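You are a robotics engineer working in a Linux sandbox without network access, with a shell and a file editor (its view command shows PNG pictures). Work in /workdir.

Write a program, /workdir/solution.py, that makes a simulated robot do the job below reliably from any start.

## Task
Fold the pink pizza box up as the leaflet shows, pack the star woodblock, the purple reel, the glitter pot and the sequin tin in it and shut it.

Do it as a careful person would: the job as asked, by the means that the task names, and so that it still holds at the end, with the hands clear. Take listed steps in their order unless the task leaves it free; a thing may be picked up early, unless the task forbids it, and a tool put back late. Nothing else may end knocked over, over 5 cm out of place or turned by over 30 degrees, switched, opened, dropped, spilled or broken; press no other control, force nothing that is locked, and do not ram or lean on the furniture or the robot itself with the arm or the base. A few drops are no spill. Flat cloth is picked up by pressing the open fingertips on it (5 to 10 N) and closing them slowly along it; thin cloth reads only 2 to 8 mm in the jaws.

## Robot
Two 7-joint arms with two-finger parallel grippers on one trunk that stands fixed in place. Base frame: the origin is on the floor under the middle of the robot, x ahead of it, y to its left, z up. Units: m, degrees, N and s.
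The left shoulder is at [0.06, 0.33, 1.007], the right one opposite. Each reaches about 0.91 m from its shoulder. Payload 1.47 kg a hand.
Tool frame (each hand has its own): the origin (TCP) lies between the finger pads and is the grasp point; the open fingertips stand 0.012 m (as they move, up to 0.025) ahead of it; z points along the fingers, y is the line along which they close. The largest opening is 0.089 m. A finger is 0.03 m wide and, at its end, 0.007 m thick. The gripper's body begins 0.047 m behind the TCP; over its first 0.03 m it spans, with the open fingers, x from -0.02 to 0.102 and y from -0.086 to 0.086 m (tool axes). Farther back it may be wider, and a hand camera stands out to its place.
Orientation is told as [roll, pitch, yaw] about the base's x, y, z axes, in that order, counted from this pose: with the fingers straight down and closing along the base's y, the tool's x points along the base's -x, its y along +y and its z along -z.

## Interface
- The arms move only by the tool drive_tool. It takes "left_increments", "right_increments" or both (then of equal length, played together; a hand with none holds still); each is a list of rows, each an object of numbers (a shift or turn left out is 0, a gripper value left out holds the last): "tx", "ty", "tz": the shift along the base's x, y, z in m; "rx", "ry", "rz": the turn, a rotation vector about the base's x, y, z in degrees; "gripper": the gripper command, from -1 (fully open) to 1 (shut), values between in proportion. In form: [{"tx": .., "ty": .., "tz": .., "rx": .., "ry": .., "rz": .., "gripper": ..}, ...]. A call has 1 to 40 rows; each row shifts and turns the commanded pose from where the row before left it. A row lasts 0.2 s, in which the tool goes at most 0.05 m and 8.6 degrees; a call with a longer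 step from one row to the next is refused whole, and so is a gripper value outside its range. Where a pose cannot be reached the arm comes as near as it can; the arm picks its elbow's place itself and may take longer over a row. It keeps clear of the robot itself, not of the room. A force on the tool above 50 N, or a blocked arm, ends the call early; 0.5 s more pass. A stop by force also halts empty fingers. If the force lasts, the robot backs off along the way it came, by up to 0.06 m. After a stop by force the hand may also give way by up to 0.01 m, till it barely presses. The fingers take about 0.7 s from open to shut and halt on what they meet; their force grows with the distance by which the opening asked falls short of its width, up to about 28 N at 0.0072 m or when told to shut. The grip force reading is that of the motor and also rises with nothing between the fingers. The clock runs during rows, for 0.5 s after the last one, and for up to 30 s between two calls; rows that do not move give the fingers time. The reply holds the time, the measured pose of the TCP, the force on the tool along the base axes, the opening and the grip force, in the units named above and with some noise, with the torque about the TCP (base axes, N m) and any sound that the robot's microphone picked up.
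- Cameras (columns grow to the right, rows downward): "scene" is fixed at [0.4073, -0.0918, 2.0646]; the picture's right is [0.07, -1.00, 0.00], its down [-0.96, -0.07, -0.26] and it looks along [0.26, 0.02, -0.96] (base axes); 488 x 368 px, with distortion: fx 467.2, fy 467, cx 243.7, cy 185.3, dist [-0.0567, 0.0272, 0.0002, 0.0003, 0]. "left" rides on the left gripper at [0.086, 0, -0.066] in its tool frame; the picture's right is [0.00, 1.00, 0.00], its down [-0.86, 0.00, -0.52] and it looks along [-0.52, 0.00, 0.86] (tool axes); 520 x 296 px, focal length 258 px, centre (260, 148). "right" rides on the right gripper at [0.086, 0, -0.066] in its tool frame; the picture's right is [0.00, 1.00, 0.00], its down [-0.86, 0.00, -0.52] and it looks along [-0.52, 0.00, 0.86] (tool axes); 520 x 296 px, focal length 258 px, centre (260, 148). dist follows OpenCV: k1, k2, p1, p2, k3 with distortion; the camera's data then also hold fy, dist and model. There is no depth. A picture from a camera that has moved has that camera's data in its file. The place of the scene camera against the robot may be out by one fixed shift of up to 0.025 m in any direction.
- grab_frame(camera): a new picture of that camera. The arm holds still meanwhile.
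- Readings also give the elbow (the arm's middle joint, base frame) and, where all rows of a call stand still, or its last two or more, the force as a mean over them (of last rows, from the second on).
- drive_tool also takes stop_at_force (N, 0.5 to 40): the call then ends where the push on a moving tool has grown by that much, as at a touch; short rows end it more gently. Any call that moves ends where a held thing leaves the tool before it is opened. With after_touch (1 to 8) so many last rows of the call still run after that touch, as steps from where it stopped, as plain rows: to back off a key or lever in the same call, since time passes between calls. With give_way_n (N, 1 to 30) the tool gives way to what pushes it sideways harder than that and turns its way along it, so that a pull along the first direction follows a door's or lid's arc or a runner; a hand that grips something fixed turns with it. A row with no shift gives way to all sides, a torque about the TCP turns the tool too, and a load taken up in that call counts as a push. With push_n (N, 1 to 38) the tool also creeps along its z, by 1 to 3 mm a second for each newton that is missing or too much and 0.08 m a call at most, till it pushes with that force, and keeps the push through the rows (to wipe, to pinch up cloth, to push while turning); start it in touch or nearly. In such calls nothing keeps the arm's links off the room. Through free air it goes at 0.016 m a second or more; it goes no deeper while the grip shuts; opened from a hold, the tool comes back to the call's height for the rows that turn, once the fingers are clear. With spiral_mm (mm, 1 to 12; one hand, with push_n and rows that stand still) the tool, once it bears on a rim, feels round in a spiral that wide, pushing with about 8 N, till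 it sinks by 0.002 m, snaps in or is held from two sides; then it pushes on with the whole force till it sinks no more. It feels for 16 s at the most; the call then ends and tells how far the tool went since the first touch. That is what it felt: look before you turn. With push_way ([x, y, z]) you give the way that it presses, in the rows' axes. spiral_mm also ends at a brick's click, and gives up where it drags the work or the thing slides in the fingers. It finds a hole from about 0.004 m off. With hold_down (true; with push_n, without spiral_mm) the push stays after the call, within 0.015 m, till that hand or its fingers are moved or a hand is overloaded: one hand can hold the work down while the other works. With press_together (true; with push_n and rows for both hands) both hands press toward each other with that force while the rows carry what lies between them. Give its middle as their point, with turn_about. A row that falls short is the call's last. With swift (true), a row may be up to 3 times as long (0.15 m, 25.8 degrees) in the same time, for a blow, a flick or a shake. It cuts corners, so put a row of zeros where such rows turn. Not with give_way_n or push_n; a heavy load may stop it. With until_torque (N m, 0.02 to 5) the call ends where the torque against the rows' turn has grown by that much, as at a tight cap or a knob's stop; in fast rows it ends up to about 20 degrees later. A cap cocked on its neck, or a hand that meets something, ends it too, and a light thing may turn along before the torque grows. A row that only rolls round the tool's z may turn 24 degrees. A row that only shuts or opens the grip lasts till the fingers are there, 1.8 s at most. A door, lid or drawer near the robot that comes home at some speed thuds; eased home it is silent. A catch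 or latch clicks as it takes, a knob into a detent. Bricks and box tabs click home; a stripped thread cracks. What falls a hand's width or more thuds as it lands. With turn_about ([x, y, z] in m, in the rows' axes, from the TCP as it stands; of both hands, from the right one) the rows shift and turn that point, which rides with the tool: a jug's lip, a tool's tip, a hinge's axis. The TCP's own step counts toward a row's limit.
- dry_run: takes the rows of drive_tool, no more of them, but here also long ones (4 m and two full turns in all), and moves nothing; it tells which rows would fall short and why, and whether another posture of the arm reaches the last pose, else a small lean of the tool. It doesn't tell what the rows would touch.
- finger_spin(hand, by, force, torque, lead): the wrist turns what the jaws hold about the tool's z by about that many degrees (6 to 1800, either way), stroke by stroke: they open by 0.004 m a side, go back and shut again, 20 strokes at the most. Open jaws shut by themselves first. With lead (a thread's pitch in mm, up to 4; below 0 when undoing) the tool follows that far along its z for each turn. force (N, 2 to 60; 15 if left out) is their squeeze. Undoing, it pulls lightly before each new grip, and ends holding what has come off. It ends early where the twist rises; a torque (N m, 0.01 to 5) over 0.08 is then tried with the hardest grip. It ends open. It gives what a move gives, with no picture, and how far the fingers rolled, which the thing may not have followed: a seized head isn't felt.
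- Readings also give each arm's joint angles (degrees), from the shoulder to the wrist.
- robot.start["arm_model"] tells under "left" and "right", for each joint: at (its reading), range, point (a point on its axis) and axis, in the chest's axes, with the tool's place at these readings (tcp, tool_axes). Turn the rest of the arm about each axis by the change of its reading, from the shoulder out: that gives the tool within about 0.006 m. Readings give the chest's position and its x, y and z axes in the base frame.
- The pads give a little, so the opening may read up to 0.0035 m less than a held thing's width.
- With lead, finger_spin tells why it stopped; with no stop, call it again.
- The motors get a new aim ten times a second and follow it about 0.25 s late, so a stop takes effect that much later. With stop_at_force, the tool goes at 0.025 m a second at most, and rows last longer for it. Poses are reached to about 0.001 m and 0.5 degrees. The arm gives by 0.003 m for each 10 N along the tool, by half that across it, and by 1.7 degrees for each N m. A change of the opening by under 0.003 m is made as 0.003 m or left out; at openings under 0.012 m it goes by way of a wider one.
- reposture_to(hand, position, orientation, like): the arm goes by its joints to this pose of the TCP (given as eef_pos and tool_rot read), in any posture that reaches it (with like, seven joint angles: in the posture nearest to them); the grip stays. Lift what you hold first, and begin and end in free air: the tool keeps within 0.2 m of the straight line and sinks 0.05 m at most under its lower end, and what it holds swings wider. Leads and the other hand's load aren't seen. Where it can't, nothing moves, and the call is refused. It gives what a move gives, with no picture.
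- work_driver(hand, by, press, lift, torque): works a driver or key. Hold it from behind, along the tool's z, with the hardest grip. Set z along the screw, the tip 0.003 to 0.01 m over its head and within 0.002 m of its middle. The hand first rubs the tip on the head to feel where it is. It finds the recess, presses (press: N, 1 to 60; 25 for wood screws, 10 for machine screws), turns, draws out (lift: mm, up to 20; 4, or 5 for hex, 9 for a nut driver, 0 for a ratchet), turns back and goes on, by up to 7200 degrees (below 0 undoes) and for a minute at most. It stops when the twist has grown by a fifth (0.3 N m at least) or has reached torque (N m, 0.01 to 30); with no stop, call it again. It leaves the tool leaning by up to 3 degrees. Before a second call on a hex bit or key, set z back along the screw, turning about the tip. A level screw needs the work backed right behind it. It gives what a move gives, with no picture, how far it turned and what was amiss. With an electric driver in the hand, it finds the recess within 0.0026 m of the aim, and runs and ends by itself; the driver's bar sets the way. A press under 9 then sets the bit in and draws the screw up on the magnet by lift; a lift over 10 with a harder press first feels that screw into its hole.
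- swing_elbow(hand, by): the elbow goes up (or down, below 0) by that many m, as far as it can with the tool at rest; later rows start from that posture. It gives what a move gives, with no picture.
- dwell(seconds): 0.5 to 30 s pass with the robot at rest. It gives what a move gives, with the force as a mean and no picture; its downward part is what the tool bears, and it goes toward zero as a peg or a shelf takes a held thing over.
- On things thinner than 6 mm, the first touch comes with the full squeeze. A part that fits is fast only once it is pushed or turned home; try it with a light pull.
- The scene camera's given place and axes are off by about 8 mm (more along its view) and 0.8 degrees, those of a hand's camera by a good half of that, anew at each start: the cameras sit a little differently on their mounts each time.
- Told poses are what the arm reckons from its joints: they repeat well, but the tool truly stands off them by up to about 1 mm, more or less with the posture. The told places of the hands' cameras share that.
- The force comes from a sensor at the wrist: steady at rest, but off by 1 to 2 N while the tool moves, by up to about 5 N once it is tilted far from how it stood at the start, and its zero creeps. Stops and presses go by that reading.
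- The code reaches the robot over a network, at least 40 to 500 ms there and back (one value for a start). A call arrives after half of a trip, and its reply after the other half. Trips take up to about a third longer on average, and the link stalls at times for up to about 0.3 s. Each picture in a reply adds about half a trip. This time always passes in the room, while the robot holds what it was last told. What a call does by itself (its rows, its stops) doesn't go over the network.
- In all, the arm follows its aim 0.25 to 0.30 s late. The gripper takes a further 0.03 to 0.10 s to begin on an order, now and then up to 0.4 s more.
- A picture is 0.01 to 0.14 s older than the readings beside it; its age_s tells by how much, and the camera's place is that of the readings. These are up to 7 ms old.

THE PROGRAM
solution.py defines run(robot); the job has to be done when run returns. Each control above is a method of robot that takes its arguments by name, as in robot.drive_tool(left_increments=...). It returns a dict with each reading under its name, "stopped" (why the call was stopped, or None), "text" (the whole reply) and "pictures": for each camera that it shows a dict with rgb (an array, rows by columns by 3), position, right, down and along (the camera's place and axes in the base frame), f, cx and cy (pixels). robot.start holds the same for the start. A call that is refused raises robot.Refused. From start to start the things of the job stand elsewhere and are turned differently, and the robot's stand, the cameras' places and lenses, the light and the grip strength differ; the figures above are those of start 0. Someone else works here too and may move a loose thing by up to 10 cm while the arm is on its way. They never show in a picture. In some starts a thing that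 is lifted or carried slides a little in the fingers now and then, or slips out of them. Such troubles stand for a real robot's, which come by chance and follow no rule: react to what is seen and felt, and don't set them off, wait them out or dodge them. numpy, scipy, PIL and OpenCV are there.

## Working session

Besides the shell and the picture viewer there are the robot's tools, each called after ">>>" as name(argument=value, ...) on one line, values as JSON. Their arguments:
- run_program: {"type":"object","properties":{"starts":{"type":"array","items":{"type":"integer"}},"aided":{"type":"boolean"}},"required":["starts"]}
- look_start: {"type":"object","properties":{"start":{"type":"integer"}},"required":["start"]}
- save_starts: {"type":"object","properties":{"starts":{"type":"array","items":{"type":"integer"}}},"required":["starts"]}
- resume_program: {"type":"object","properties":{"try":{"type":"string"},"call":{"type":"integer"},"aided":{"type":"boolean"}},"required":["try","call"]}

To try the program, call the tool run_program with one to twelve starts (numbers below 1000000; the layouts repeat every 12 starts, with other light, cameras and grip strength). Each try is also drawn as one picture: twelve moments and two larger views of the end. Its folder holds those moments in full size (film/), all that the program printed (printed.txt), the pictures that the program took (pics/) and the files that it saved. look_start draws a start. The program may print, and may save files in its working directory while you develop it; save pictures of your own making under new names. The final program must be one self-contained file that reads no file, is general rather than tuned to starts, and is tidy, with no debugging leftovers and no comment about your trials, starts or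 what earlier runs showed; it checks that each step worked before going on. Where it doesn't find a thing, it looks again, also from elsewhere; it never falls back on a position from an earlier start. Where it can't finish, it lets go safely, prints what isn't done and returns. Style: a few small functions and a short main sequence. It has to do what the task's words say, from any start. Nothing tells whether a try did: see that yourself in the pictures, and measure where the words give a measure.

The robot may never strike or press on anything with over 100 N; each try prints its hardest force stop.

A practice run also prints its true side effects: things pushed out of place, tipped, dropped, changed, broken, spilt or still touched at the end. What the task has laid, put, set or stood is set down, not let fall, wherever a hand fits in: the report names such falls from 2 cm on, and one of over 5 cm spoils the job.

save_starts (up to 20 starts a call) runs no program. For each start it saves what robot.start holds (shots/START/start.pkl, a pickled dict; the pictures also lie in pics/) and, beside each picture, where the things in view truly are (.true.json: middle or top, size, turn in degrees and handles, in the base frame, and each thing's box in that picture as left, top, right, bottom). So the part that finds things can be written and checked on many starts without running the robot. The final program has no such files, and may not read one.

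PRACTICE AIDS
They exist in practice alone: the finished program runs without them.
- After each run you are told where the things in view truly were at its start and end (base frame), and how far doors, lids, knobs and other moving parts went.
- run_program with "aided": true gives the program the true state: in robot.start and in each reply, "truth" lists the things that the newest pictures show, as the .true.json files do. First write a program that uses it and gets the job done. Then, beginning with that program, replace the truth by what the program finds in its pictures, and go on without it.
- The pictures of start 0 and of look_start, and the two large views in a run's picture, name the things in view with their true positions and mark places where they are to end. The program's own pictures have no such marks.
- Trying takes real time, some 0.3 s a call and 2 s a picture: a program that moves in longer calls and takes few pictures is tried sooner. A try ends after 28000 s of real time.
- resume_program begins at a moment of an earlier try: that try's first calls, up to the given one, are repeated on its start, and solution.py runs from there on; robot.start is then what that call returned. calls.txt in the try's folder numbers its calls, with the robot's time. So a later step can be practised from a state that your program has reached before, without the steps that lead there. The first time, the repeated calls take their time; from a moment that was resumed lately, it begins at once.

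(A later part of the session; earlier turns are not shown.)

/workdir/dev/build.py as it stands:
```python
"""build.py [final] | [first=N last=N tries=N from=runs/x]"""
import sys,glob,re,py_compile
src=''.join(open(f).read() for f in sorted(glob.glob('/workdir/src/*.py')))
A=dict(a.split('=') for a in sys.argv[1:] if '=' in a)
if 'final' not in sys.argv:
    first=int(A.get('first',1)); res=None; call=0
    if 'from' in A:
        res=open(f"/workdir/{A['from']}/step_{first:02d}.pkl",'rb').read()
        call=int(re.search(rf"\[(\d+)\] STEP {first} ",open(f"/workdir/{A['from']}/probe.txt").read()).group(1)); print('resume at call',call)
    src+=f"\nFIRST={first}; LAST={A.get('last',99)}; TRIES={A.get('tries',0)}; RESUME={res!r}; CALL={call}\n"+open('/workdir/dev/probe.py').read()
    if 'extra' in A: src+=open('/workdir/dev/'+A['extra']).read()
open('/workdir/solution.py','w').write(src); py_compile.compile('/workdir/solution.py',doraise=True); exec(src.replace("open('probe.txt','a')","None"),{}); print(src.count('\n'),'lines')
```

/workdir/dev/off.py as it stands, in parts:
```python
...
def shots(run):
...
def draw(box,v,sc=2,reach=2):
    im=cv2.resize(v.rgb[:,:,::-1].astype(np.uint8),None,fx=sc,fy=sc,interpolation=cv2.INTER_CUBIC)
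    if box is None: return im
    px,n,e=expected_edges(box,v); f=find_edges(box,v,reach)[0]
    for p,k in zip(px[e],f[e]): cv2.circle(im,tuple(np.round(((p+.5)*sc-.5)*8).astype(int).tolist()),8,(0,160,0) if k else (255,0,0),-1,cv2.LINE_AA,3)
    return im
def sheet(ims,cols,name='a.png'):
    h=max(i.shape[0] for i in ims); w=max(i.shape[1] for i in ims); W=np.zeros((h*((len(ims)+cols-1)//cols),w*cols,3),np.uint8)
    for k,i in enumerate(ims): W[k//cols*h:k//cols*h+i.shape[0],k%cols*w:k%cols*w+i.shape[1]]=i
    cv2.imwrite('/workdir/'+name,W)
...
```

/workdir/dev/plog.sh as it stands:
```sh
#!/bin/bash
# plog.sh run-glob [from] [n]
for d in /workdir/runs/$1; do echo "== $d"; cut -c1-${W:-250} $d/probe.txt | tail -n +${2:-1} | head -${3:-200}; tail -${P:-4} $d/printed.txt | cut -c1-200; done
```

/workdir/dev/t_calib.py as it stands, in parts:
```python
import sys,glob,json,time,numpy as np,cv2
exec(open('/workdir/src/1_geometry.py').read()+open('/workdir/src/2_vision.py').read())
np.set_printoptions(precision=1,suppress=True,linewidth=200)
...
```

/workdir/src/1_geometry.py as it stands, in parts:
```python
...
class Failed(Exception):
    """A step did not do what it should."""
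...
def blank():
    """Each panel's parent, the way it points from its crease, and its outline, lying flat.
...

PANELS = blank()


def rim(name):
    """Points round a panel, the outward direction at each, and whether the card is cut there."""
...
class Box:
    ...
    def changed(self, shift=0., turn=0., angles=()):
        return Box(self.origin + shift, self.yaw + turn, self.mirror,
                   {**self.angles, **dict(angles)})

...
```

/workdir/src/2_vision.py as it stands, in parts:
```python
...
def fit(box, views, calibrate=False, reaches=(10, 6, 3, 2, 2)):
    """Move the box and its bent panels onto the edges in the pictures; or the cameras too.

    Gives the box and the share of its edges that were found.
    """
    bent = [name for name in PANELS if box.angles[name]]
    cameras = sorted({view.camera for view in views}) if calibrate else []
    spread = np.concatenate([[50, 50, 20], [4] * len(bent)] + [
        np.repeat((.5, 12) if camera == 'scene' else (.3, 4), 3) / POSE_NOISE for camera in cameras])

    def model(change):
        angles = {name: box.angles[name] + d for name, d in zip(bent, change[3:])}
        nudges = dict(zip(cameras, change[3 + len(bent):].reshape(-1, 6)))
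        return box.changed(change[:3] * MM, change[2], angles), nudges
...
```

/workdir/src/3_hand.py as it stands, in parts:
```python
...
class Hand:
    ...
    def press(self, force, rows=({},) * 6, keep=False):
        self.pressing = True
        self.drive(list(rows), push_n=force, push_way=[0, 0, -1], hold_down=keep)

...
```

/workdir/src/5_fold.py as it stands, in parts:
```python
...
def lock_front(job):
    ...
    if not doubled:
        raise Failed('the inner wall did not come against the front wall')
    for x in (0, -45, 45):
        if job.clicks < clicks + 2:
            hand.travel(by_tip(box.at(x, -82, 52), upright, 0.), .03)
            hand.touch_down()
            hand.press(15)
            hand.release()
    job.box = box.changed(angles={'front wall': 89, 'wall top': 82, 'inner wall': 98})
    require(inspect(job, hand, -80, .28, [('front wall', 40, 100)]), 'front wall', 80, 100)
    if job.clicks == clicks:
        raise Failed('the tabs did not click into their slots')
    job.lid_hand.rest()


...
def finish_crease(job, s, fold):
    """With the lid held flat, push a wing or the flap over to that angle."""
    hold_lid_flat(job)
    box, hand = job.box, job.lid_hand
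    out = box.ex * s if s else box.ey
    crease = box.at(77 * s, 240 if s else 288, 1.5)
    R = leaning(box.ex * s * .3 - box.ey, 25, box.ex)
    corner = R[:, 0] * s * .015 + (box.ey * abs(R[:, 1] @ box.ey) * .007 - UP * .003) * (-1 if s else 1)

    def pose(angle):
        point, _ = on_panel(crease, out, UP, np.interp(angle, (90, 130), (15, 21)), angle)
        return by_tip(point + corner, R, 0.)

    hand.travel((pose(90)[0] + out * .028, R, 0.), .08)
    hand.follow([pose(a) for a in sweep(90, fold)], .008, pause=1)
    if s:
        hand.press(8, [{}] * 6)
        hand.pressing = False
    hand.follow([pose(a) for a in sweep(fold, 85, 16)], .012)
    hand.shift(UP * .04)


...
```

>>> resume_program(try="039_start1", call=440, aided=true)

```text
start 1: the program ran to its end; ended at 1134 s after 90 calls; force stops 0; side effects: none; picture: runs/040_start1/film.png
truly, at the start (base frame, m): pink pizza box middle [0.639, 0.068, 0.741], turned -179.0 degrees; star woodblock middle [0.714, 0.363, 0.752], turned -156.0 degrees; pink pizza box inside top [0.639, 0.066, 0.743], turned -179.0 degrees; purple reel middle [0.757, 0.292, 0.75], turned -75.0 degrees; glitter pot middle [0.816, 0.082, 0.752], turned -32.0 degrees; sequin tin middle [0.772, -0.332, 0.75], turned -131.0 degrees; pink pizza box inner wall middle [0.636, 0.218, 0.741], turned to 0.0 degrees (shut 90.0, open 0.0); pink pizza box wall top middle [0.636, 0.196, 0.741], turned to 0.0 degrees (shut 90.0, open 0.0); pink pizza box front wall middle [0.637, 0.174, 0.741], turned to -0.0 degrees (shut 90.0, open 0.0); pink pizza box right front ear middle [0.536, 0.173, 0.741], turned to 0.0 degrees (shut 90.0, open 0.0); pink pizza box right back ear middle [0.541, -0.039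, 0.741], turned to 0.0 degrees (shut 90.0, open 0.0); pink pizza box left front ear middle [0.737, 0.177, 0.741], turned to 0.0 degrees (shut 90.0, open 0.0); pink pizza box right lid wing middle [0.552, -0.143, 0.741], turned to 0.0 degrees (shut 90.0, open 0.0); pink pizza box right side middle [0.538, 0.066, 0.741], turned to 0.0 degrees (shut 90.0, open 0.0); pink pizza box lid middle [0.643, -0.138, 0.741], turned to 0.0 degrees (shut 90.0, open 0.0); pink pizza box back wall middle [0.641, -0.038, 0.741], turned to -0.0 degrees (shut 90.0, open 0.0)
truly, at the end (base frame, m): pink pizza box inside top [0.543, -0.077, 0.743], turned 0.0 degrees; glitter pot middle [0.512, -0.113, 0.755], turned -13.0 degrees; pink pizza box wall top middle [0.543, -0.162, 0.78], turned to 82.6 degrees (shut 90.0, open 0.0); pink pizza box front wall middle [0.543, -0.165, 0.761], turned to 89.3 degrees (shut 90.0, open 0.0); pink pizza box inner wall middle [0.543, -0.159, 0.762], turned to 96.9 degrees (shut 90.0, open 0.0); pink pizza box lid flap middle [0.543, -0.154, 0.765], turned to 85.7 degrees (shut 90.0, open 0.0); pink pizza box left side middle [0.461, -0.078, 0.761], turned to 88.9 degrees (shut 90.0, open 0.0); pink pizza box left lid wing middle [0.466, -0.074, 0.765], turned to 88.2 degrees (shut 90.0, open 0.0)
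truly, parts that move: pink pizza box inner wall turns from 90 (shut) to 0 (open) degrees: 0 at the start, 0 to 97 on the way, 96.9 at the end; pink pizza box wall top turns from 90 (shut) to 0 (open) degrees: 0 at the start, 0 to 82.6 on the way, 82.6 at the end; pink pizza box front wall turns from 90 (shut) to 0 (open) degrees: -0 at the start, -0 to 89.3 on the way, 89.3 at the end; pink pizza box right front ear turns from 90 (shut) to 0 (open) degrees: 0 at the start, 0 to 89.5 on the way, 89.5 at the end; pink pizza box right back ear turns from 90 (shut) to 0 (open) degrees: 0 at the start, 0 to 91.9 on the way, 91.6 at the end; pink pizza box left front ear turns from 90 (shut) to 0 (open) degrees: 0 at the start, 0 to 89.5 on the way, 89.5 at the end; pink pizza box right lid wing turns from 90 (shut) to 0 (open) degrees: 0 at the start, 0 to 86.8 on the way, 86.8 at the end; pink pizza box right side turns from 90 (shut) to 0 (open) degrees: 0 at the start, 0 to 88.8 on the way, 88.8 at the end
The box is folded, packed and shut.
```

```bash
cd /workdir && dev/plog.sh '040*'; python3 - <<'EOF'
import sys; sys.argv=sys.argv[:1]
exec(open('/workdir/dev/off.py').read())
V=shots('040*'); ks=[k for k in V if V[k].camera!='scene']; print(ks)
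print({k:(round(v['now'],1) if 'now' in v else None) for k,v in V[ks[-1]].T.items()})
sheet([draw(None,V[k],1.5) for k in ks[-4:]],2)
EOF
```

```text
== /workdir/runs/040_start1
[440] STEP 21 packing the glitter pot ['glitter pot'] t=947
[446]   inspect q0.68 [542.6 -77.6] -0.1 err [ 0.6 -0.6  0.9] fw=90/89 top=82/82 in=95/97 bw=28/28 flap=63 Ls=89/88 Lfe=100/90 Lbe=87/87 Lw=89/88 Rs=90/88 Rfe=87 Rbe=91/92 Rw=89
[456]   pick glitter pot left [769.2 192.5] yaw -11 tilt 15 w 0.0365
[461]   carried to [ 512.6 -111.5]
[467] STEP 22 packing the sequin tin ['sequin tin'] t=993
[474]   inspect q0.65 [542.8 -75.1] -0.1 err [0.8 1.9 0.9] fw=86/89 top=73/82 in=84/97 bw=30/28 flap=64 Ls=88/88 Lfe=100 Lbe=82/87 Lw=90/88 Rs=90/88 Rfe=87 Rbe=85/92 Rw=90
[483]   pick sequin tin right [ 771.3 -331.7] yaw -41 tilt 5 w 0.0448
[488]   carried to [512.9 -43. ]
[494] STEP 23 shutting the box [] t=1041
[497]   inspect q0.70 [542.7 -77.7] 0.0 err [ 0.7 -0.7  1. ] fw=90/89 top=69/82 in=81/97 bw=29/28 flap=64 Ls=89/88 Lfe=100 Lbe=87/87 Lw=90/88 Rs=89/88 Rfe=87 Rbe=91/92 Rw=89
[517]    >> stopped in row 7 (left hand): the held thing left the tool; the commanded pose is now the measured one
[528]   inspect q0.95 [542.6 -74.6] 0.6 err [-0.4  4.4  0.6] fw=83/89 top=69/83 in=81/97 bw=92/87 lid=86/93 flap=85/86 Ls=92/89 Lfe=99 Lbe=87/89 Lw=90/88 Rs=91 Rfe=93 Rbe=91 Rw=89/87
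The box is folded, packed and shut.
[446, 450, 453, 467, 474, 478, 481, 494, 497, 528]
{'pink pizza box': None, 'star woodblock': None, 'inside': None, 'purple reel': None, 'glitter pot': None, 'sequin tin': None, 'wall top': 82.6, 'lid': 92.8, 'left lid wing': 88.2, 'left side': 88.9, 'lid flap': 85.7, 'inner wall': 96.9, 'front wall': 89.3, 'left back ear': 89.2, 'right lid wing': 86.8, 'back wall': 86.9}
```

View /workdir/runs/040_start1/film.png

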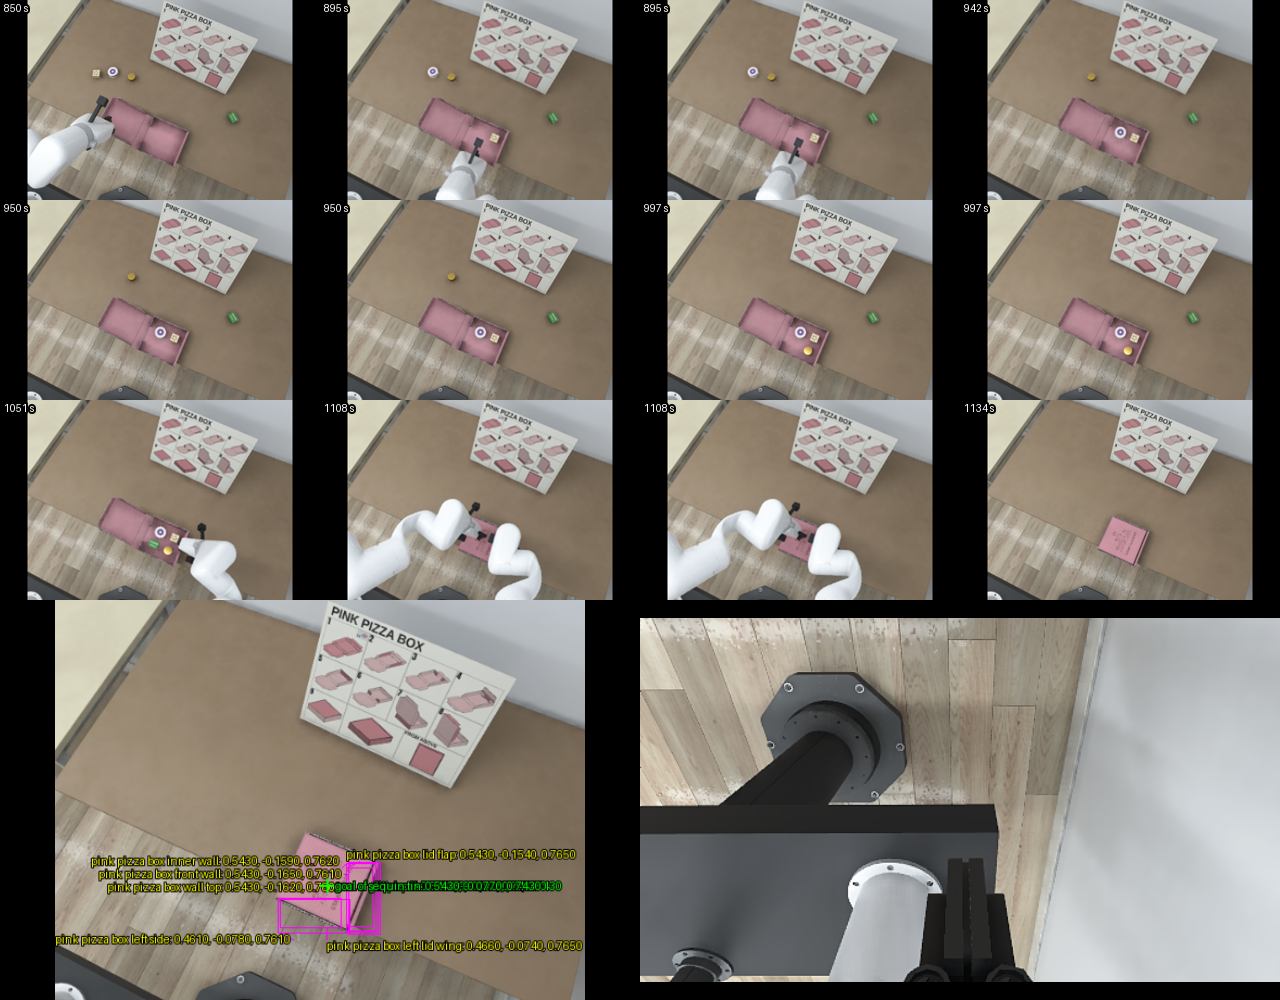

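```bash
cd /workdir && python3 - <<'EOF'
p='/workdir/src/1_geometry.py'; s=open(p).read()
s=s.replace('''PANELS = blank()
''','''PANELS = blank()
LOCKED = {'front wall': 89, 'wall top': 82, 'inner wall': 97,  # the angles that the tabs hold
          **{(name, s): 89 for name in ('side', 'front ear') for s in (-1, 1)}}
''')
open(p,'w').write(s)
p='/workdir/src/2_vision.py'; s=open(p).read()
s=s.replace("bent = [name for name in PANELS if box.angles[name]]","bent = [name for name in PANELS if box.angles[name] not in (0, LOCKED.get(name))]")
open(p,'w').write(s)
p='/workdir/src/5_fold.py'; s=open(p).read()
s=s.replace('''    job.box = box.changed(angles={'front wall': 89, 'wall top': 82, 'inner wall': 98})
''','''    job.box = box.changed(angles=LOCKED)
''')
s=s.replace('''        raise Failed('the tabs did not click into their slots')
''','''        raise Failed('the tabs did not click into their slots')
    job.box = job.box.changed(angles=LOCKED)
''')
s=s.replace("hand.press(8, [{}] * 6)","hand.press(8, [{}] * 12)")
open(p,'w').write(s)
EOF
python3 dev/build.py tries=2; nproc
```

```text
1412 lines
2
```

>>> run_program(starts=[0,2,4,7], aided=true)

```text
start 0: the program ran to its end; ended at 854 s after 404 calls; force stops 0; side effects: none; picture: runs/041_start0/film.png
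truly, at the start (base frame, m): pink pizza box middle [0.672, -0.222, 0.741], turned 10.0 degrees; star woodblock middle [0.779, 0.016, 0.752], turned -37.0 degrees; pink pizza box inside top [0.672, -0.22, 0.743], turned 10.0 degrees; purple reel middle [0.697, 0.182, 0.75], turned -25.0 degrees; glitter pot middle [0.612, 0.229, 0.752], turned 99.0 degrees; sequin tin middle [0.882, -0.176, 0.75], turned -95.0 degrees; pink pizza box left back ear middle [0.554, -0.137, 0.741], turned to 0.0 degrees (shut 90.0, open 0.0); pink pizza box left side middle [0.573, -0.24, 0.741], turned to 0.0 degrees (shut 90.0, open 0.0); pink pizza box left lid wing middle [0.545, -0.033, 0.741], turned to 0.0 degrees (shut 90.0, open 0.0); pink pizza box left front ear middle [0.592, -0.345, 0.741], turned to 0.0 degrees (shut 90.0, open 0.0); pink pizza box back wall middle [0.653, -0.118, 0.741], turned to -0.0 degrees (shut 90.0, open 0.0); pink pizza box lid middle [0.635, -0.019, 0.741], turned to 0.0 degrees (shut 90.0, open 0.0); pink pizza box lid flap middle [0.618, 0.075, 0.741], turned to 0.0 degrees (shut 90.0, open 0.0); pink pizza box front wall middle [0.691, -0.326, 0.741], turned to -0.0 degrees (shut 90.0, open 0.0); pink pizza box wall top middle [0.695, -0.348, 0.741], turned to 0.0 degrees (shut 90.0, open 0.0); pink pizza box inner wall middle [0.699, -0.37, 0.741], turned to 0.0 degrees (shut 90.0, open 0.0)
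truly, at the end (base frame, m): pink pizza box middle [0.587, 0.075, 0.741], turned -177.0 degrees; star woodblock middle [0.793, 0.353, 0.752], turned 2.0 degrees; pink pizza box inside top [0.587, 0.073, 0.743], turned -177.0 degrees; purple reel middle [0.737, 0.272, 0.75], turned -16.0 degrees; glitter pot middle [0.629, 0.317, 0.752], turned 107.0 degrees; sequin tin middle [0.785, -0.232, 0.75], turned -83.0 degrees; pink pizza box right lid wing middle [0.505, -0.138, 0.742], turned to 0.0 degrees (shut 90.0, open 0.0); pink pizza box lid flap middle [0.601, -0.227, 0.742], turned to 0.0 degrees (shut 90.0, open 0.0); pink pizza box wall top middle [0.584, 0.158, 0.78], turned to 81.7 degrees (shut 90.0, open 0.0); pink pizza box front wall middle [0.583, 0.162, 0.761], turned to 89.3 degrees (shut 90.0, open 0.0); pink pizza box inner wall middle [0.584, 0.155, 0.762], turned to 97.1 degrees (shut 90.0, open 0.0)
truly, parts that move: pink pizza box left back ear turns from 90 (shut) to 0 (open) degrees: 0 at the start, -26.6 to 0 on the way, -12.3 at the end; pink pizza box left side turns from 90 (shut) to 0 (open) degrees: 0 at the start, 0 to 145.3 on the way, 88.3 at the end; pink pizza box left lid wing turns from 90 (shut) to 0 (open) degrees: 0 at the start, 0 to 0 on the way, 0 at the end; pink pizza box left front ear turns from 90 (shut) to 0 (open) degrees: 0 at the start, -26.6 to 164.8 on the way, 89.5 at the end; pink pizza box back wall turns from 90 (shut) to 0 (open) degrees: -0 at the start, -0.1 to 0.2 on the way, 0 at the end; pink pizza box lid turns from 90 (shut) to 0 (open) degrees: 0 at the start, -0.2 to 0 on the way, -0.1 at the end; pink pizza box lid flap turns from 90 (shut) to 0 (open) degrees: 0 at the start, 0 to 0 on the way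, 0 at the end; pink pizza box front wall turns from 90 (shut) to 0 (open) degrees: -0 at the start, -0 to 91.2 on the way, 89.3 at the end
folding the front ears: ('front ear', -1) stands at 11 degrees
folding the back ears: the right hand cannot reach its place
folding the back ears: the right hand cannot reach its place
Not done: folding the back ears, and what comes after it.

start 2: the program ran to its end; ended at 549 s after 275 calls; force stops 0; side effects: none; picture: runs/041_start2/film.png
truly, at the start (base frame, m): pink pizza box middle [0.643, -0.013, 0.741], turned 165.0 degrees; star woodblock middle [0.639, 0.229, 0.752], turned 118.0 degrees; pink pizza box inside top [0.643, -0.014, 0.743], turned 165.0 degrees; purple reel middle [0.882, 0.126, 0.75], turned 174.0 degrees; glitter pot middle [0.77, -0.177, 0.752], turned 107.0 degrees; sequin tin middle [0.763, -0.376, 0.75], turned -67.0 degrees; pink pizza box lid flap middle [0.564, -0.304, 0.741], turned to 0.0 degrees (shut 90.0, open 0.0); pink pizza box lid middle [0.589, -0.212, 0.741], turned to 0.0 degrees (shut 90.0, open 0.0); pink pizza box right lid wing middle [0.5, -0.19, 0.741], turned to 0.0 degrees (shut 90.0, open 0.0); pink pizza box left lid wing middle [0.677, -0.238, 0.741], turned to 0.0 degrees (shut 90.0, open 0.0); pink pizza box right front ear middle [0.575, 0.117, 0.741], turned to 0.0 degrees (shut 90.0, open 0.0); pink pizza box back wall middle [0.616, -0.115, 0.741], turned to -0.0 degrees (shut 90.0, open 0.0); pink pizza box right back ear middle [0.519, -0.088, 0.741], turned to 0.0 degrees (shut 90.0, open 0.0); pink pizza box right side middle [0.546, 0.014, 0.741], turned to 0.0 degrees (shut 90.0, open 0.0); pink pizza box left back ear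 middle [0.713, -0.14, 0.741], turned to 0.0 degrees (shut 90.0, open 0.0); pink pizza box inner wall middle [0.683, 0.132, 0.741], turned to 0.0 degrees (shut 90.0, open 0.0)
truly, at the end (base frame, m): pink pizza box middle [0.513, -0.063, 0.742], turned -3.0 degrees; star woodblock middle [0.618, 0.309, 0.752], turned 88.0 degrees; pink pizza box inside top [0.513, -0.062, 0.743], turned -3.0 degrees; purple reel middle [0.783, 0.192, 0.75], turned 177.0 degrees; glitter pot middle [0.77, -0.177, 0.752], turned 107.0 degrees; sequin tin middle [0.763, -0.376, 0.75], turned -67.0 degrees; pink pizza box inner wall middle [0.505, -0.213, 0.742], turned to -0.0 degrees (shut 90.0, open 0.0); pink pizza box lid flap middle [0.528, 0.239, 0.742], turned to 0.0 degrees (shut 90.0, open 0.0); pink pizza box left front ear middle [0.449, -0.143, 0.762], turned to 92.4 degrees (shut 90.0, open 0.0); pink pizza box left lid wing middle [0.432, 0.15, 0.742], turned to 0.0 degrees (shut 90.0, open 0.0); pink pizza box wall top middle [0.506, -0.191, 0.742], turned to -0.0 degrees (shut 90.0, open 0.0); pink pizza box front wall middle [0.507, -0.169, 0.742], turned to 0.1 degrees (shut 90.0, open 0.0); pink pizza box lid middle [0.523, 0.143, 0.741], turned to 0.0 degrees (shut 90.0, open 0.0); pink pizza box right front ear middle [0.594, -0.174, 0.76], turned to -7.8 degrees (shut 90.0, open 0.0); pink pizza box left side middle [0.43, -0.059, 0.761], turned to 85.6 degrees (shut 90.0, open 0.0)
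truly, parts that move: pink pizza box lid flap turns from 90 (shut) to 0 (open) degrees: 0 at the start, 0 to 0 on the way, 0 at the end; pink pizza box lid turns from 90 (shut) to 0 (open) degrees: 0 at the start, -0.1 to 0.1 on the way, 0 at the end; pink pizza box right lid wing turns from 90 (shut) to 0 (open) degrees: 0 at the start, 0 to 0 on the way, 0 at the end; pink pizza box left lid wing turns from 90 (shut) to 0 (open) degrees: 0 at the start, 0 to 0 on the way, 0 at the end; pink pizza box right front ear turns from 90 (shut) to 0 (open) degrees: 0 at the start, -19.8 to 0 on the way, -7.8 at the end; pink pizza box back wall turns from 90 (shut) to 0 (open) degrees: -0 at the start, -0 to 0.1 on the way, -0 at the end; pink pizza box right back ear turns from 90 (shut) to 0 (open) degrees: 0 at the start, -19.7 to 0 on the way, -7.8 at the end; pink pizza box right side turns from 90 (shut) to 0 (open) degrees: 0 at the start, 0 to 142.8 on the way, 85.1 at the end
folding the first side: ('side', 1) stands at -1 degrees
folding the front ears: ('front ear', -1) stands at 13 degrees
folding the front ears: ('front ear', -1) stands at 13 degrees
Not done: folding the front ears, and what comes after it.

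start 4: the program ran to its end; ended at 529 s after 250 calls; force stops 0; side effects: none; picture: runs/041_start4/film.png
truly, at the start (base frame, m): pink pizza box middle [0.642, -0.334, 0.741], turned 6.0 degrees; star woodblock middle [0.638, 0.179, 0.752], turned 124.0 degrees; pink pizza box inside top [0.642, -0.332, 0.743], turned 6.0 degrees; purple reel middle [0.868, 0.13, 0.75], turned -111.0 degrees; glitter pot middle [0.821, -0.206, 0.752], turned 76.0 degrees; sequin tin middle [0.718, -0.56, 0.75], turned -7.0 degrees; black thumb nut middle [0.59, 0.815, 0.747], turned -90.0 degrees; feed block middle [0.685, 0.78, 0.762], turned -87.0 degrees; black thumb nut middle [0.59, 0.875, 0.747], turned -90.0 degrees; white side block middle [0.685, 0.86, 0.755], turned -90.0 degrees; black side block middle [0.685, 0.92, 0.753], turned -94.0 degrees
truly, at the end (base frame, m): pink pizza box middle [0.511, 0.066, 0.742], turned -178.0 degrees; star woodblock middle [0.684, 0.272, 0.752], turned 175.0 degrees; pink pizza box inside top [0.511, 0.064, 0.743], turned -178.0 degrees; purple reel middle [0.779, 0.182, 0.75], turned -109.0 degrees; glitter pot middle [0.821, -0.206, 0.752], turned 76.0 degrees; sequin tin middle [0.718, -0.56, 0.75], turned -7.0 degrees; pink pizza box lid flap middle [0.52, -0.237, 0.742], turned to 0.0 degrees (shut 90.0, open 0.0); pink pizza box inner wall middle [0.506, 0.216, 0.742], turned to 0.0 degrees (shut 90.0, open 0.0); pink pizza box right front ear middle [0.449, 0.147, 0.762], turned to 91.2 degrees (shut 90.0, open 0.0); pink pizza box right lid wing middle [0.426, -0.146, 0.742], turned to 0.0 degrees (shut 90.0, open 0.0); pink pizza box wall top middle [0.507, 0.194, 0.742], turned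 to 0.0 degrees (shut 90.0, open 0.0); pink pizza box front wall middle [0.507, 0.171, 0.742], turned to 0.1 degrees (shut 90.0, open 0.0); pink pizza box lid middle [0.517, -0.141, 0.741], turned to 0.0 degrees (shut 90.0, open 0.0); pink pizza box right side middle [0.428, 0.063, 0.761], turned to 87.0 degrees (shut 90.0, open 0.0); pink pizza box left front ear middle [0.591, 0.175, 0.76], turned to -0.7 degrees (shut 90.0, open 0.0)
truly, parts that move: pink pizza box left side turns from 90 (shut) to 0 (open) degrees: 0 at the start, 0 to 140.2 on the way, 83.4 at the end; pink pizza box left front ear turns from 90 (shut) to 0 (open) degrees: 0 at the start, -12.7 to 0 on the way, -0.7 at the end; pink pizza box left back ear turns from 90 (shut) to 0 (open) degrees: 0 at the start, -12.6 to 0 on the way, -0.7 at the end; pink pizza box front wall turns from 90 (shut) to 0 (open) degrees: -0 at the start, -0 to 0.3 on the way, 0.1 at the end; pink pizza box wall top turns from 90 (shut) to 0 (open) degrees: 0 at the start, 0 to 0 on the way, 0 at the end; pink pizza box inner wall turns from 90 (shut) to 0 (open) degrees: 0 at the start, 0 to 0 on the way, 0 at the end; pink pizza box left lid wing turns from 90 (shut) to 0 (open) degrees: 0 at the start, 0 to 0.1 on the way, 0.1 at the end; pink pizza box right front ear turns from 90 (shut) to 0 (open) degrees: 0 at the start, -26.8 to 163.9 on the way, 91.2 at the end
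folding the front ears: ('front ear', -1) stands at 11 degrees
folding the front ears: ('front ear', -1) stands at 12 degrees
Not done: folding the front ears, and what comes after it.

start 7: the program ran to its end; ended at 1203 s after 580 calls; force stops 0; side effects: none; picture: runs/041_start7/film.png
truly, at the start (base frame, m): pink pizza box middle [0.596, -0.262, 0.741], turned 173.0 degrees; star woodblock middle [0.82, -0.131, 0.752], turned 144.0 degrees; pink pizza box inside top [0.596, -0.264, 0.743], turned 173.0 degrees; purple reel middle [0.911, -0.153, 0.75], turned -7.0 degrees; glitter pot middle [0.736, 0.069, 0.752], turned -3.0 degrees; sequin tin middle [0.778, -0.337, 0.75], turned 136.0 degrees; pink pizza box right back ear middle [0.484, -0.354, 0.741], turned to 0.0 degrees (shut 90.0, open 0.0); pink pizza box right lid wing middle [0.481, -0.459, 0.741], turned to 0.0 degrees (shut 90.0, open 0.0); pink pizza box back wall middle [0.584, -0.367, 0.741], turned to -0.0 degrees (shut 90.0, open 0.0); pink pizza box right side middle [0.496, -0.25, 0.741], turned to 0.0 degrees (shut 90.0, open 0.0); pink pizza box lid middle [0.572, -0.467, 0.741], turned to 0.0 degrees (shut 90.0, open 0.0); pink pizza box left back ear middle [0.683, -0.378, 0.741], turned to 0.0 degrees (shut 90.0, open 0.0); pink pizza box right front ear middle [0.509, -0.144, 0.741], turned to 0.0 degrees (shut 90.0, open 0.0); pink pizza box lid flap middle [0.56, -0.562, 0.741], turned to 0.0 degrees (shut 90.0, open 0.0); pink pizza box left lid wing middle [0.662, -0.481, 0.741], turned to 0.0 degrees (shut 90.0, open 0.0); pink pizza box inner wall middle [0.614, -0.113, 0.741], turned to 0.0 degrees (shut 90.0, open 0.0)
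truly, at the end (base frame, m): pink pizza box middle [0.553, -0.079, 0.741], turned -1.0 degrees; pink pizza box inside top [0.553, -0.078, 0.743], turned -1.0 degrees; glitter pot middle [0.521, -0.114, 0.755], turned 17.0 degrees; pink pizza box wall top middle [0.552, -0.163, 0.78], turned to 85.1 degrees (shut 90.0, open 0.0); pink pizza box front wall middle [0.552, -0.166, 0.761], turned to 89.3 degrees (shut 90.0, open 0.0); pink pizza box lid flap middle [0.552, -0.155, 0.765], turned to 84.2 degrees (shut 90.0, open 0.0); pink pizza box left side middle [0.471, -0.078, 0.761], turned to 88.9 degrees (shut 90.0, open 0.0); pink pizza box left lid wing middle [0.477, -0.074, 0.765], turned to 92.4 degrees (shut 90.0, open 0.0)
truly, parts that move: pink pizza box right back ear turns from 90 (shut) to 0 (open) degrees: 0 at the start, -24.1 to 171.3 on the way, 89.3 at the end; pink pizza box right lid wing turns from 90 (shut) to 0 (open) degrees: 0 at the start, 0 to 146.7 on the way, 86.8 at the end; pink pizza box back wall turns from 90 (shut) to 0 (open) degrees: -0 at the start, -0 to 90.7 on the way, 86.6 at the end; pink pizza box right side turns from 90 (shut) to 0 (open) degrees: 0 at the start, 0 to 144.4 on the way, 88.9 at the end; pink pizza box lid turns from 90 (shut) to 0 (open) degrees: 0 at the start, -0.7 to 93.2 on the way, 93.2 at the end; pink pizza box left back ear turns from 90 (shut) to 0 (open) degrees: 0 at the start, -24.3 to 171.3 on the way, 89.2 at the end; pink pizza box right front ear turns from 90 (shut) to 0 (open) degrees: 0 at the start, -24.2 to 162.8 on the way, 89.5 at the end; pink pizza box lid flap turns from 90 (shut) to 0 (open) degrees: 0 at the start, 0 to 108.7 on the way, 84.2 at the end
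packing the purple reel: it slipped out of the fingers
The box is folded, packed and shut.
```

```bash
cd /workdir; ls runs | tail -4
```

```text
041_start0
041_start2
041_start4
041_start7
```

```bash
cd /workdir && W=230 P=0 dev/plog.sh '041_start[024]'
```

```text
== /workdir/runs/041_start0
[0] STEP 1 finding the blank [] t=0
[24]   calibrate q0.90 [ 673.1 -220.1] 10.4 err [1.1 1.9 0.4] 
[24] STEP 2 bringing the blank to the edge [] t=40
[33]   pick purple reel left [696.7 177.4] yaw -13 tilt 20 w 0.0497
[38]   carried to [740.5 272. ]
[50]   pick glitter pot left [612.7 224.5] yaw -11 tilt 20 w 0.0369
[55]   carried to [632.5 317. ]
[112]   calibrate q0.89 [618.7 -69.8] 6.2 err [0.7 1.2 0.2] 
[112] STEP 3 making room [False] t=196
[122]   pick sequin tin right [ 881.8 -174.9] yaw -5 tilt 35 w 0.0447
[127]   carried to [ 787.1 -232. ]
[139]   pick star woodblock left [780.7  14.7] yaw -37 tilt 20 w 0.0343
[144]   carried to [796.1 353. ]
[147] STEP 4 folding the first side [1] t=256
[165]   inspect q0.84 [612.6 -69.6] 5.9 err [ 0.6 -0.6 -0.1] 
[177]   inspect q0.80 [613.4 -70.4] 5.5 err [ 0.4 -0.4  0.5] Ls=88/87 Lfe=-11/-12 Lbe=-13/-12
[181] STEP 5 making room [False] t=352
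[184] STEP 6 turning the blank [np.float64(180.0)] t=356
[188]   inspect q0.90 [607.  -69.8] 5.1 err [1.  2.2 0.1] Ls=87/87 Lfe=-12/-12 Lbe=-13/-12
[197] STEP 7 folding the second side [-1] t=388
[205]   inspect q0.93 [610.1  71.7] -179.9 err [0.1 1.7 0.1] Ls=87/87 Lfe=-13/-12 Lbe=-13/-12
[218]   inspect q0.86 [611.6  72.5] -179.4 err [ 0.6  1.5 -0.4] Rs=86/87 Rfe=-12/-12 Rbe=-11/-12 Ls=87/87 Lfe=-13/-12 Lbe=-13/-12
[222] STEP 8 folding the front ears ['front ear', -1] t=467
[252]   inspect q0.87 [573.6  68.8] -177.3 err [ 0.6 -1.2 -0.3] Rs=87/86 Rfe=-12/-12 Rbe=-12/-12 Ls=87/87 Lfe=-12/-12 Lbe=-13/-12
[264]   inspect q0.85 [573.4  68.7] -177.3 err [ 0.4 -1.3 -0.3] Rs=88/87 Rfe=11/86 Rbe=-13/-12 Ls=87/87 Lfe=-12/-12 Lbe=-13/-12
[264] !!!! ('front ear', -1) stands at 11 degrees [[-9.4, -7.8, 32.0, 143.9, -29.4, 16.0, 49.9], [15.4, 42.2, 14.0, 99.8, 48.4, 32.0, -18.4]]
[280]   inspect q0.85 [570.2  67.2] -177.4 err [ 1.2 -0.8 -0.4] Rs=88/87 Rfe=11/86 Rbe=-13/-12 Ls=87/87 Lfe=-12/-12 Lbe=-13/-12
[292]   inspect q0.83 [570.3  66.8] -177.5 err [ 1.3 -1.2  0.5] Rs=88/87 Rfe=93/91 Rbe=-13/-12 Ls=87/87 Lfe=-12/-12 Lbe=-13/-12
[292] STEP 9 folding the front ears ['front ear', 1] t=613
[304]   inspect q0.81 [569.8  66.3] -177.6 err [ 0.8 -0.7  0.4] Rs=88/87 Rfe=92/91 Rbe=-13/-12 Ls=88/87 Lfe=81/87 Lbe=-13/-12
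[304] STEP 10 raising the front wall [] t=643
[313]   inspect q0.71 [569.7  65.1] -177.5 err [ 0.7 -1.9  0.5] fw=49/51 top=48/43 in=0/3 Rs=88/87 Rfe=98/91 Rbe=-13/-12 Ls=87/87 Lfe=85/87 Lbe=-13/-12
[313] STEP 11 locking the front wall [] t=670
[329]    >> heard: click, click
[334]   inspect q0.76 [569.1  65.4] -177.1 err [ 1.1 -0.6 -0.1] fw=88/89 top=82/81 in=97/98 Rs=89/88 Rfe=89/90 Rbe=-13/-12 Ls=89/88 Lfe=89/90 Lbe=-13/-12
[338] STEP 12 folding the back ears ['back ear', -1] t=720
[367]   inspect q0.77 [601.   69.7] -178.3 err [ 1.   1.7 -0.3] fw=89/89 top=82/81 in=97/98 Rs=89/88 Rfe=89/89 Rbe=-12/-12 Ls=89/88 Lfe=89/89 Lbe=-13/-12
[376]   inspect q0.80 [600.5  69.9] -178.3 err [ 0.5  1.9 -0.3] fw=89/89 top=82/81 in=97/98 Rs=89/88 Rfe=89/89 Rbe=91/91 Ls=89/88 Lfe=89/89 Lbe=-13/-12
[376] STEP 13 folding the back ears ['back ear', 1] t=798
[379] !!!! the right hand cannot reach its place [[12.0, 38.9, 5.3, 102.7, 52.2, 38.4, -25.6], [21.9, 74.9, 10.5, 23.8, -10.7, 80.8, 112.2]]
[395]   inspect q0.76 [595.4  73.6] -177.6 err [0.4 1.6 0.4] fw=89/89 top=82/82 in=97/97 Rs=89/88 Rfe=89/89 Rbe=92/91 Ls=89/88 Lfe=89/89 Lbe=-13/-12
[398] !!!! the right hand cannot reach its place [[11.6, 37.9, 5.6, 104.4, 52.9, 37.8, -26.4], [22.4, 76.6, 11.9, 20.8, -12.0, 82.3, 112.2]]
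== /workdir/runs/041_start2
[0] STEP 1 finding the blank [] t=0
[20]   calibrate q0.85 [644.1 -13.1] 165.0 err [ 1.1 -0.1 -0. ] 
[20] STEP 2 bringing the blank to the edge [] t=33
[30]   pick star woodblock left [635.4 228.4] yaw 29 tilt 20 w 0.0356
[35]   carried to [615.9 308. ]
[84]   calibrate q0.88 [567.8  66.8] 168.1 err [-1.2 -0.2  0.1] 
[84] STEP 3 making room [False] t=134
[94]   pick purple reel left [881.3 124.8] yaw -14 tilt 40 w 0.0495
[99]   carried to [786.3 191. ]
[102] STEP 4 folding the first side [1] t=161
[111]   inspect q0.85 [569.5  66.4] 168.0 err [-1.5 -0.6 -0. ] 
[127]   inspect q0.81 [569.3  66.7] 168.0 err [-0.7 -0.3 -0. ] Rs=-1/0 Rfe=-3/0 Rbe=-7/0
[127] !!!! ('side', 1) stands at -1 degrees [[9.9, 38.2, 0.7, 102.2, 47.5, 50.8, -36.8], [-36.1, -12.7, 72.4, 136.2, -16.5, 23.6, 52.6]]
[144]   inspect q0.87 [566.2  67.7] 168.2 err [-0.8 -0.3  0.2] Rs=-3/0 Rfe=-1/0 Rbe=-5/0
[156]   inspect q0.81 [567.2  68.2] 168.6 err [-0.8  0.2  0.6] Rs=86/85 Rfe=-9/-8 Rbe=-9/-8
[160] STEP 5 making room [False] t=308
[163] STEP 6 turning the blank [np.float64(0.0)] t=312
[166]   inspect q0.85 [561.5  70.1] 168.6 err [-0.5  0.1  0.6] Rs=86/85 Rfe=-7/-8 Rbe=-5/-8
[176] STEP 7 folding the second side [-1] t=339
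[184]   inspect q0.89 [565.1 -68.6] 0.0 err [ 0.1 -0.6  0. ] Rs=85/85 Rfe=-9/-8 Rbe=-9/-8
[197]   inspect q0.80 [566.4 -69. ] -0.6 err [-0.6 -0.   0.4] Ls=87/86 Lfe=-9/-9 Lbe=-10/-9 Rs=86/85 Rfe=-8/-8 Rbe=-9/-8
[201] STEP 8 folding the front ears ['front ear', -1] t=411
[230]   inspect q0.81 [522.5 -70.3] -2.6 err [-0.5  0.7  0.4] Ls=87/85 Lfe=-9/-9 Lbe=-10/-9 Rs=87/85 Rfe=-7/-8 Rbe=-9/-8
[241]   inspect q0.82 [522.4 -70.4] -2.6 err [-0.6 -0.4  0.4] Ls=87/86 Lfe=13/89 Lbe=-10/-9 Rs=87/85 Rfe=-8/-8 Rbe=-8/-8
[241] !!!! ('front ear', -1) stands at 13 degrees [[16.8, 36.2, 15.1, 110.0, 55.6, 27.8, -23.5], [-10.1, -20.2, 38.4, 153.6, -10.5, 15.3, 39.1]]
[257]   inspect q0.81 [518.3 -67.6] -2.7 err [-0.7  0.4  0.3] Ls=87/86 Lfe=12/89 Lbe=-10/-9 Rs=87/85 Rfe=-8/-8 Rbe=-9/-8
[269]   inspect q0.82 [518.7 -68. ] -2.6 err [-0.3 -0.   0.4] Ls=87/86 Lfe=13/92 Lbe=-10/-9 Rs=87/85 Rfe=-8/-8 Rbe=-9/-8
[269] !!!! ('front ear', -1) stands at 13 degrees [[16.9, 35.5, 14.8, 110.9, 55.8, 28.3, -24.0], [-9.5, -20.7, 38.5, 154.3, -9.1, 14.9, 38.5]]
== /workdir/runs/041_start4
[0] STEP 1 finding the blank [] t=0
[21]   calibrate q0.92 [ 642.1 -334.8] 6.0 err [ 0.1 -0.8  0. ] 
[21] STEP 2 bringing the blank to the edge [] t=36
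[32]   pick star woodblock left [642.3 181.3] yaw -55 tilt 20 w 0.0344
[37]   carried to [686.8 272. ]
[94]   calibrate q0.84 [559.9 -68.4] -2.5 err [ 0.9 -0.4 -0.5] 
[94] STEP 3 making room [False] t=173
[106]   pick purple reel left [868.7 130.9] yaw -14 tilt 35 w 0.0496
[111]   carried to [783.9 182. ]
[114] STEP 4 folding the first side [1] t=203
[123]   inspect q0.85 [561.8 -67. ] -2.4 err [ 1.8  0.  -0.4] 
[134]   inspect q0.76 [563.  -67.7] -2.8 err [ 2.  -0.7  0.2] Ls=84/84 Lfe=-3/-1 Lbe=-9/-1
[138] STEP 5 making room [False] t=276
[141] STEP 6 turning the blank [np.float64(180.0)] t=279
[144]   inspect q0.86 [556.6 -70.5] -2.9 err [ 1.6 -1.5  0.1] Ls=83/84 Lfe=-2/-1 Lbe=-1/-1
[153] STEP 7 folding the second side [-1] t=307
[162]   inspect q0.86 [561.2  65.9] 179.7 err [ 0.2 -2.1 -0.3] Ls=85/84 Lfe=-1/-1 Lbe=-2/-1
[175]   inspect q0.80 [562.1  65.8] -179.8 err [ 0.1 -2.2  0.2] Rs=87/87 Rfe=-12/-13 Rbe=-13/-12 Ls=84/84 Lfe=-1/-1 Lbe=-2/-1
[179] STEP 8 folding the front ears ['front ear', -1] t=383
[207]   inspect q0.81 [521.6  71.3] -178.2 err [ 0.6 -0.7 -0.2] Rs=87/87 Rfe=-13/-13 Rbe=-13/-12 Ls=84/83 Lfe=-1/-1 Lbe=-1/-1
[218]   inspect q0.78 [521.5  71.2] -178.3 err [ 0.5 -0.8 -0.3] Rs=88/87 Rfe=11/86 Rbe=-13/-12 Ls=84/83 Lfe=-1/-1 Lbe=-1/-1
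[218] !!!! ('front ear', -1) stands at 11 degrees [[-10.1, -20.2, 38.2, 153.8, -10.2, 15.0, 38.7], [16.8, 35.4, 15.6, 111.5, 56.8, 27.0, -23.7]]
[233]   inspect q0.80 [518.1  68.7] -178.1 err [ 1.1 -1.3 -0.1] Rs=88/87 Rfe=11/86 Rbe=-13/-12 Ls=84/83 Lfe=-1/-1 Lbe=-1/-1
[244]   inspect q0.78 [517.9  69.2] -178.3 err [ 0.9 -0.8 -0.3] Rs=87/87 Rfe=12/91 Rbe=-13/-12 Ls=84/83 Lfe=-0/-1 Lbe=-1/-1
[244] !!!! ('front ear', -1) stands at 12 degrees [[-9.7, -20.9, 38.6, 154.1, -8.6, 15.3, 38.1], [16.6, 34.8, 15.8, 112.5, 57.7, 26.5, -24.6]]
```

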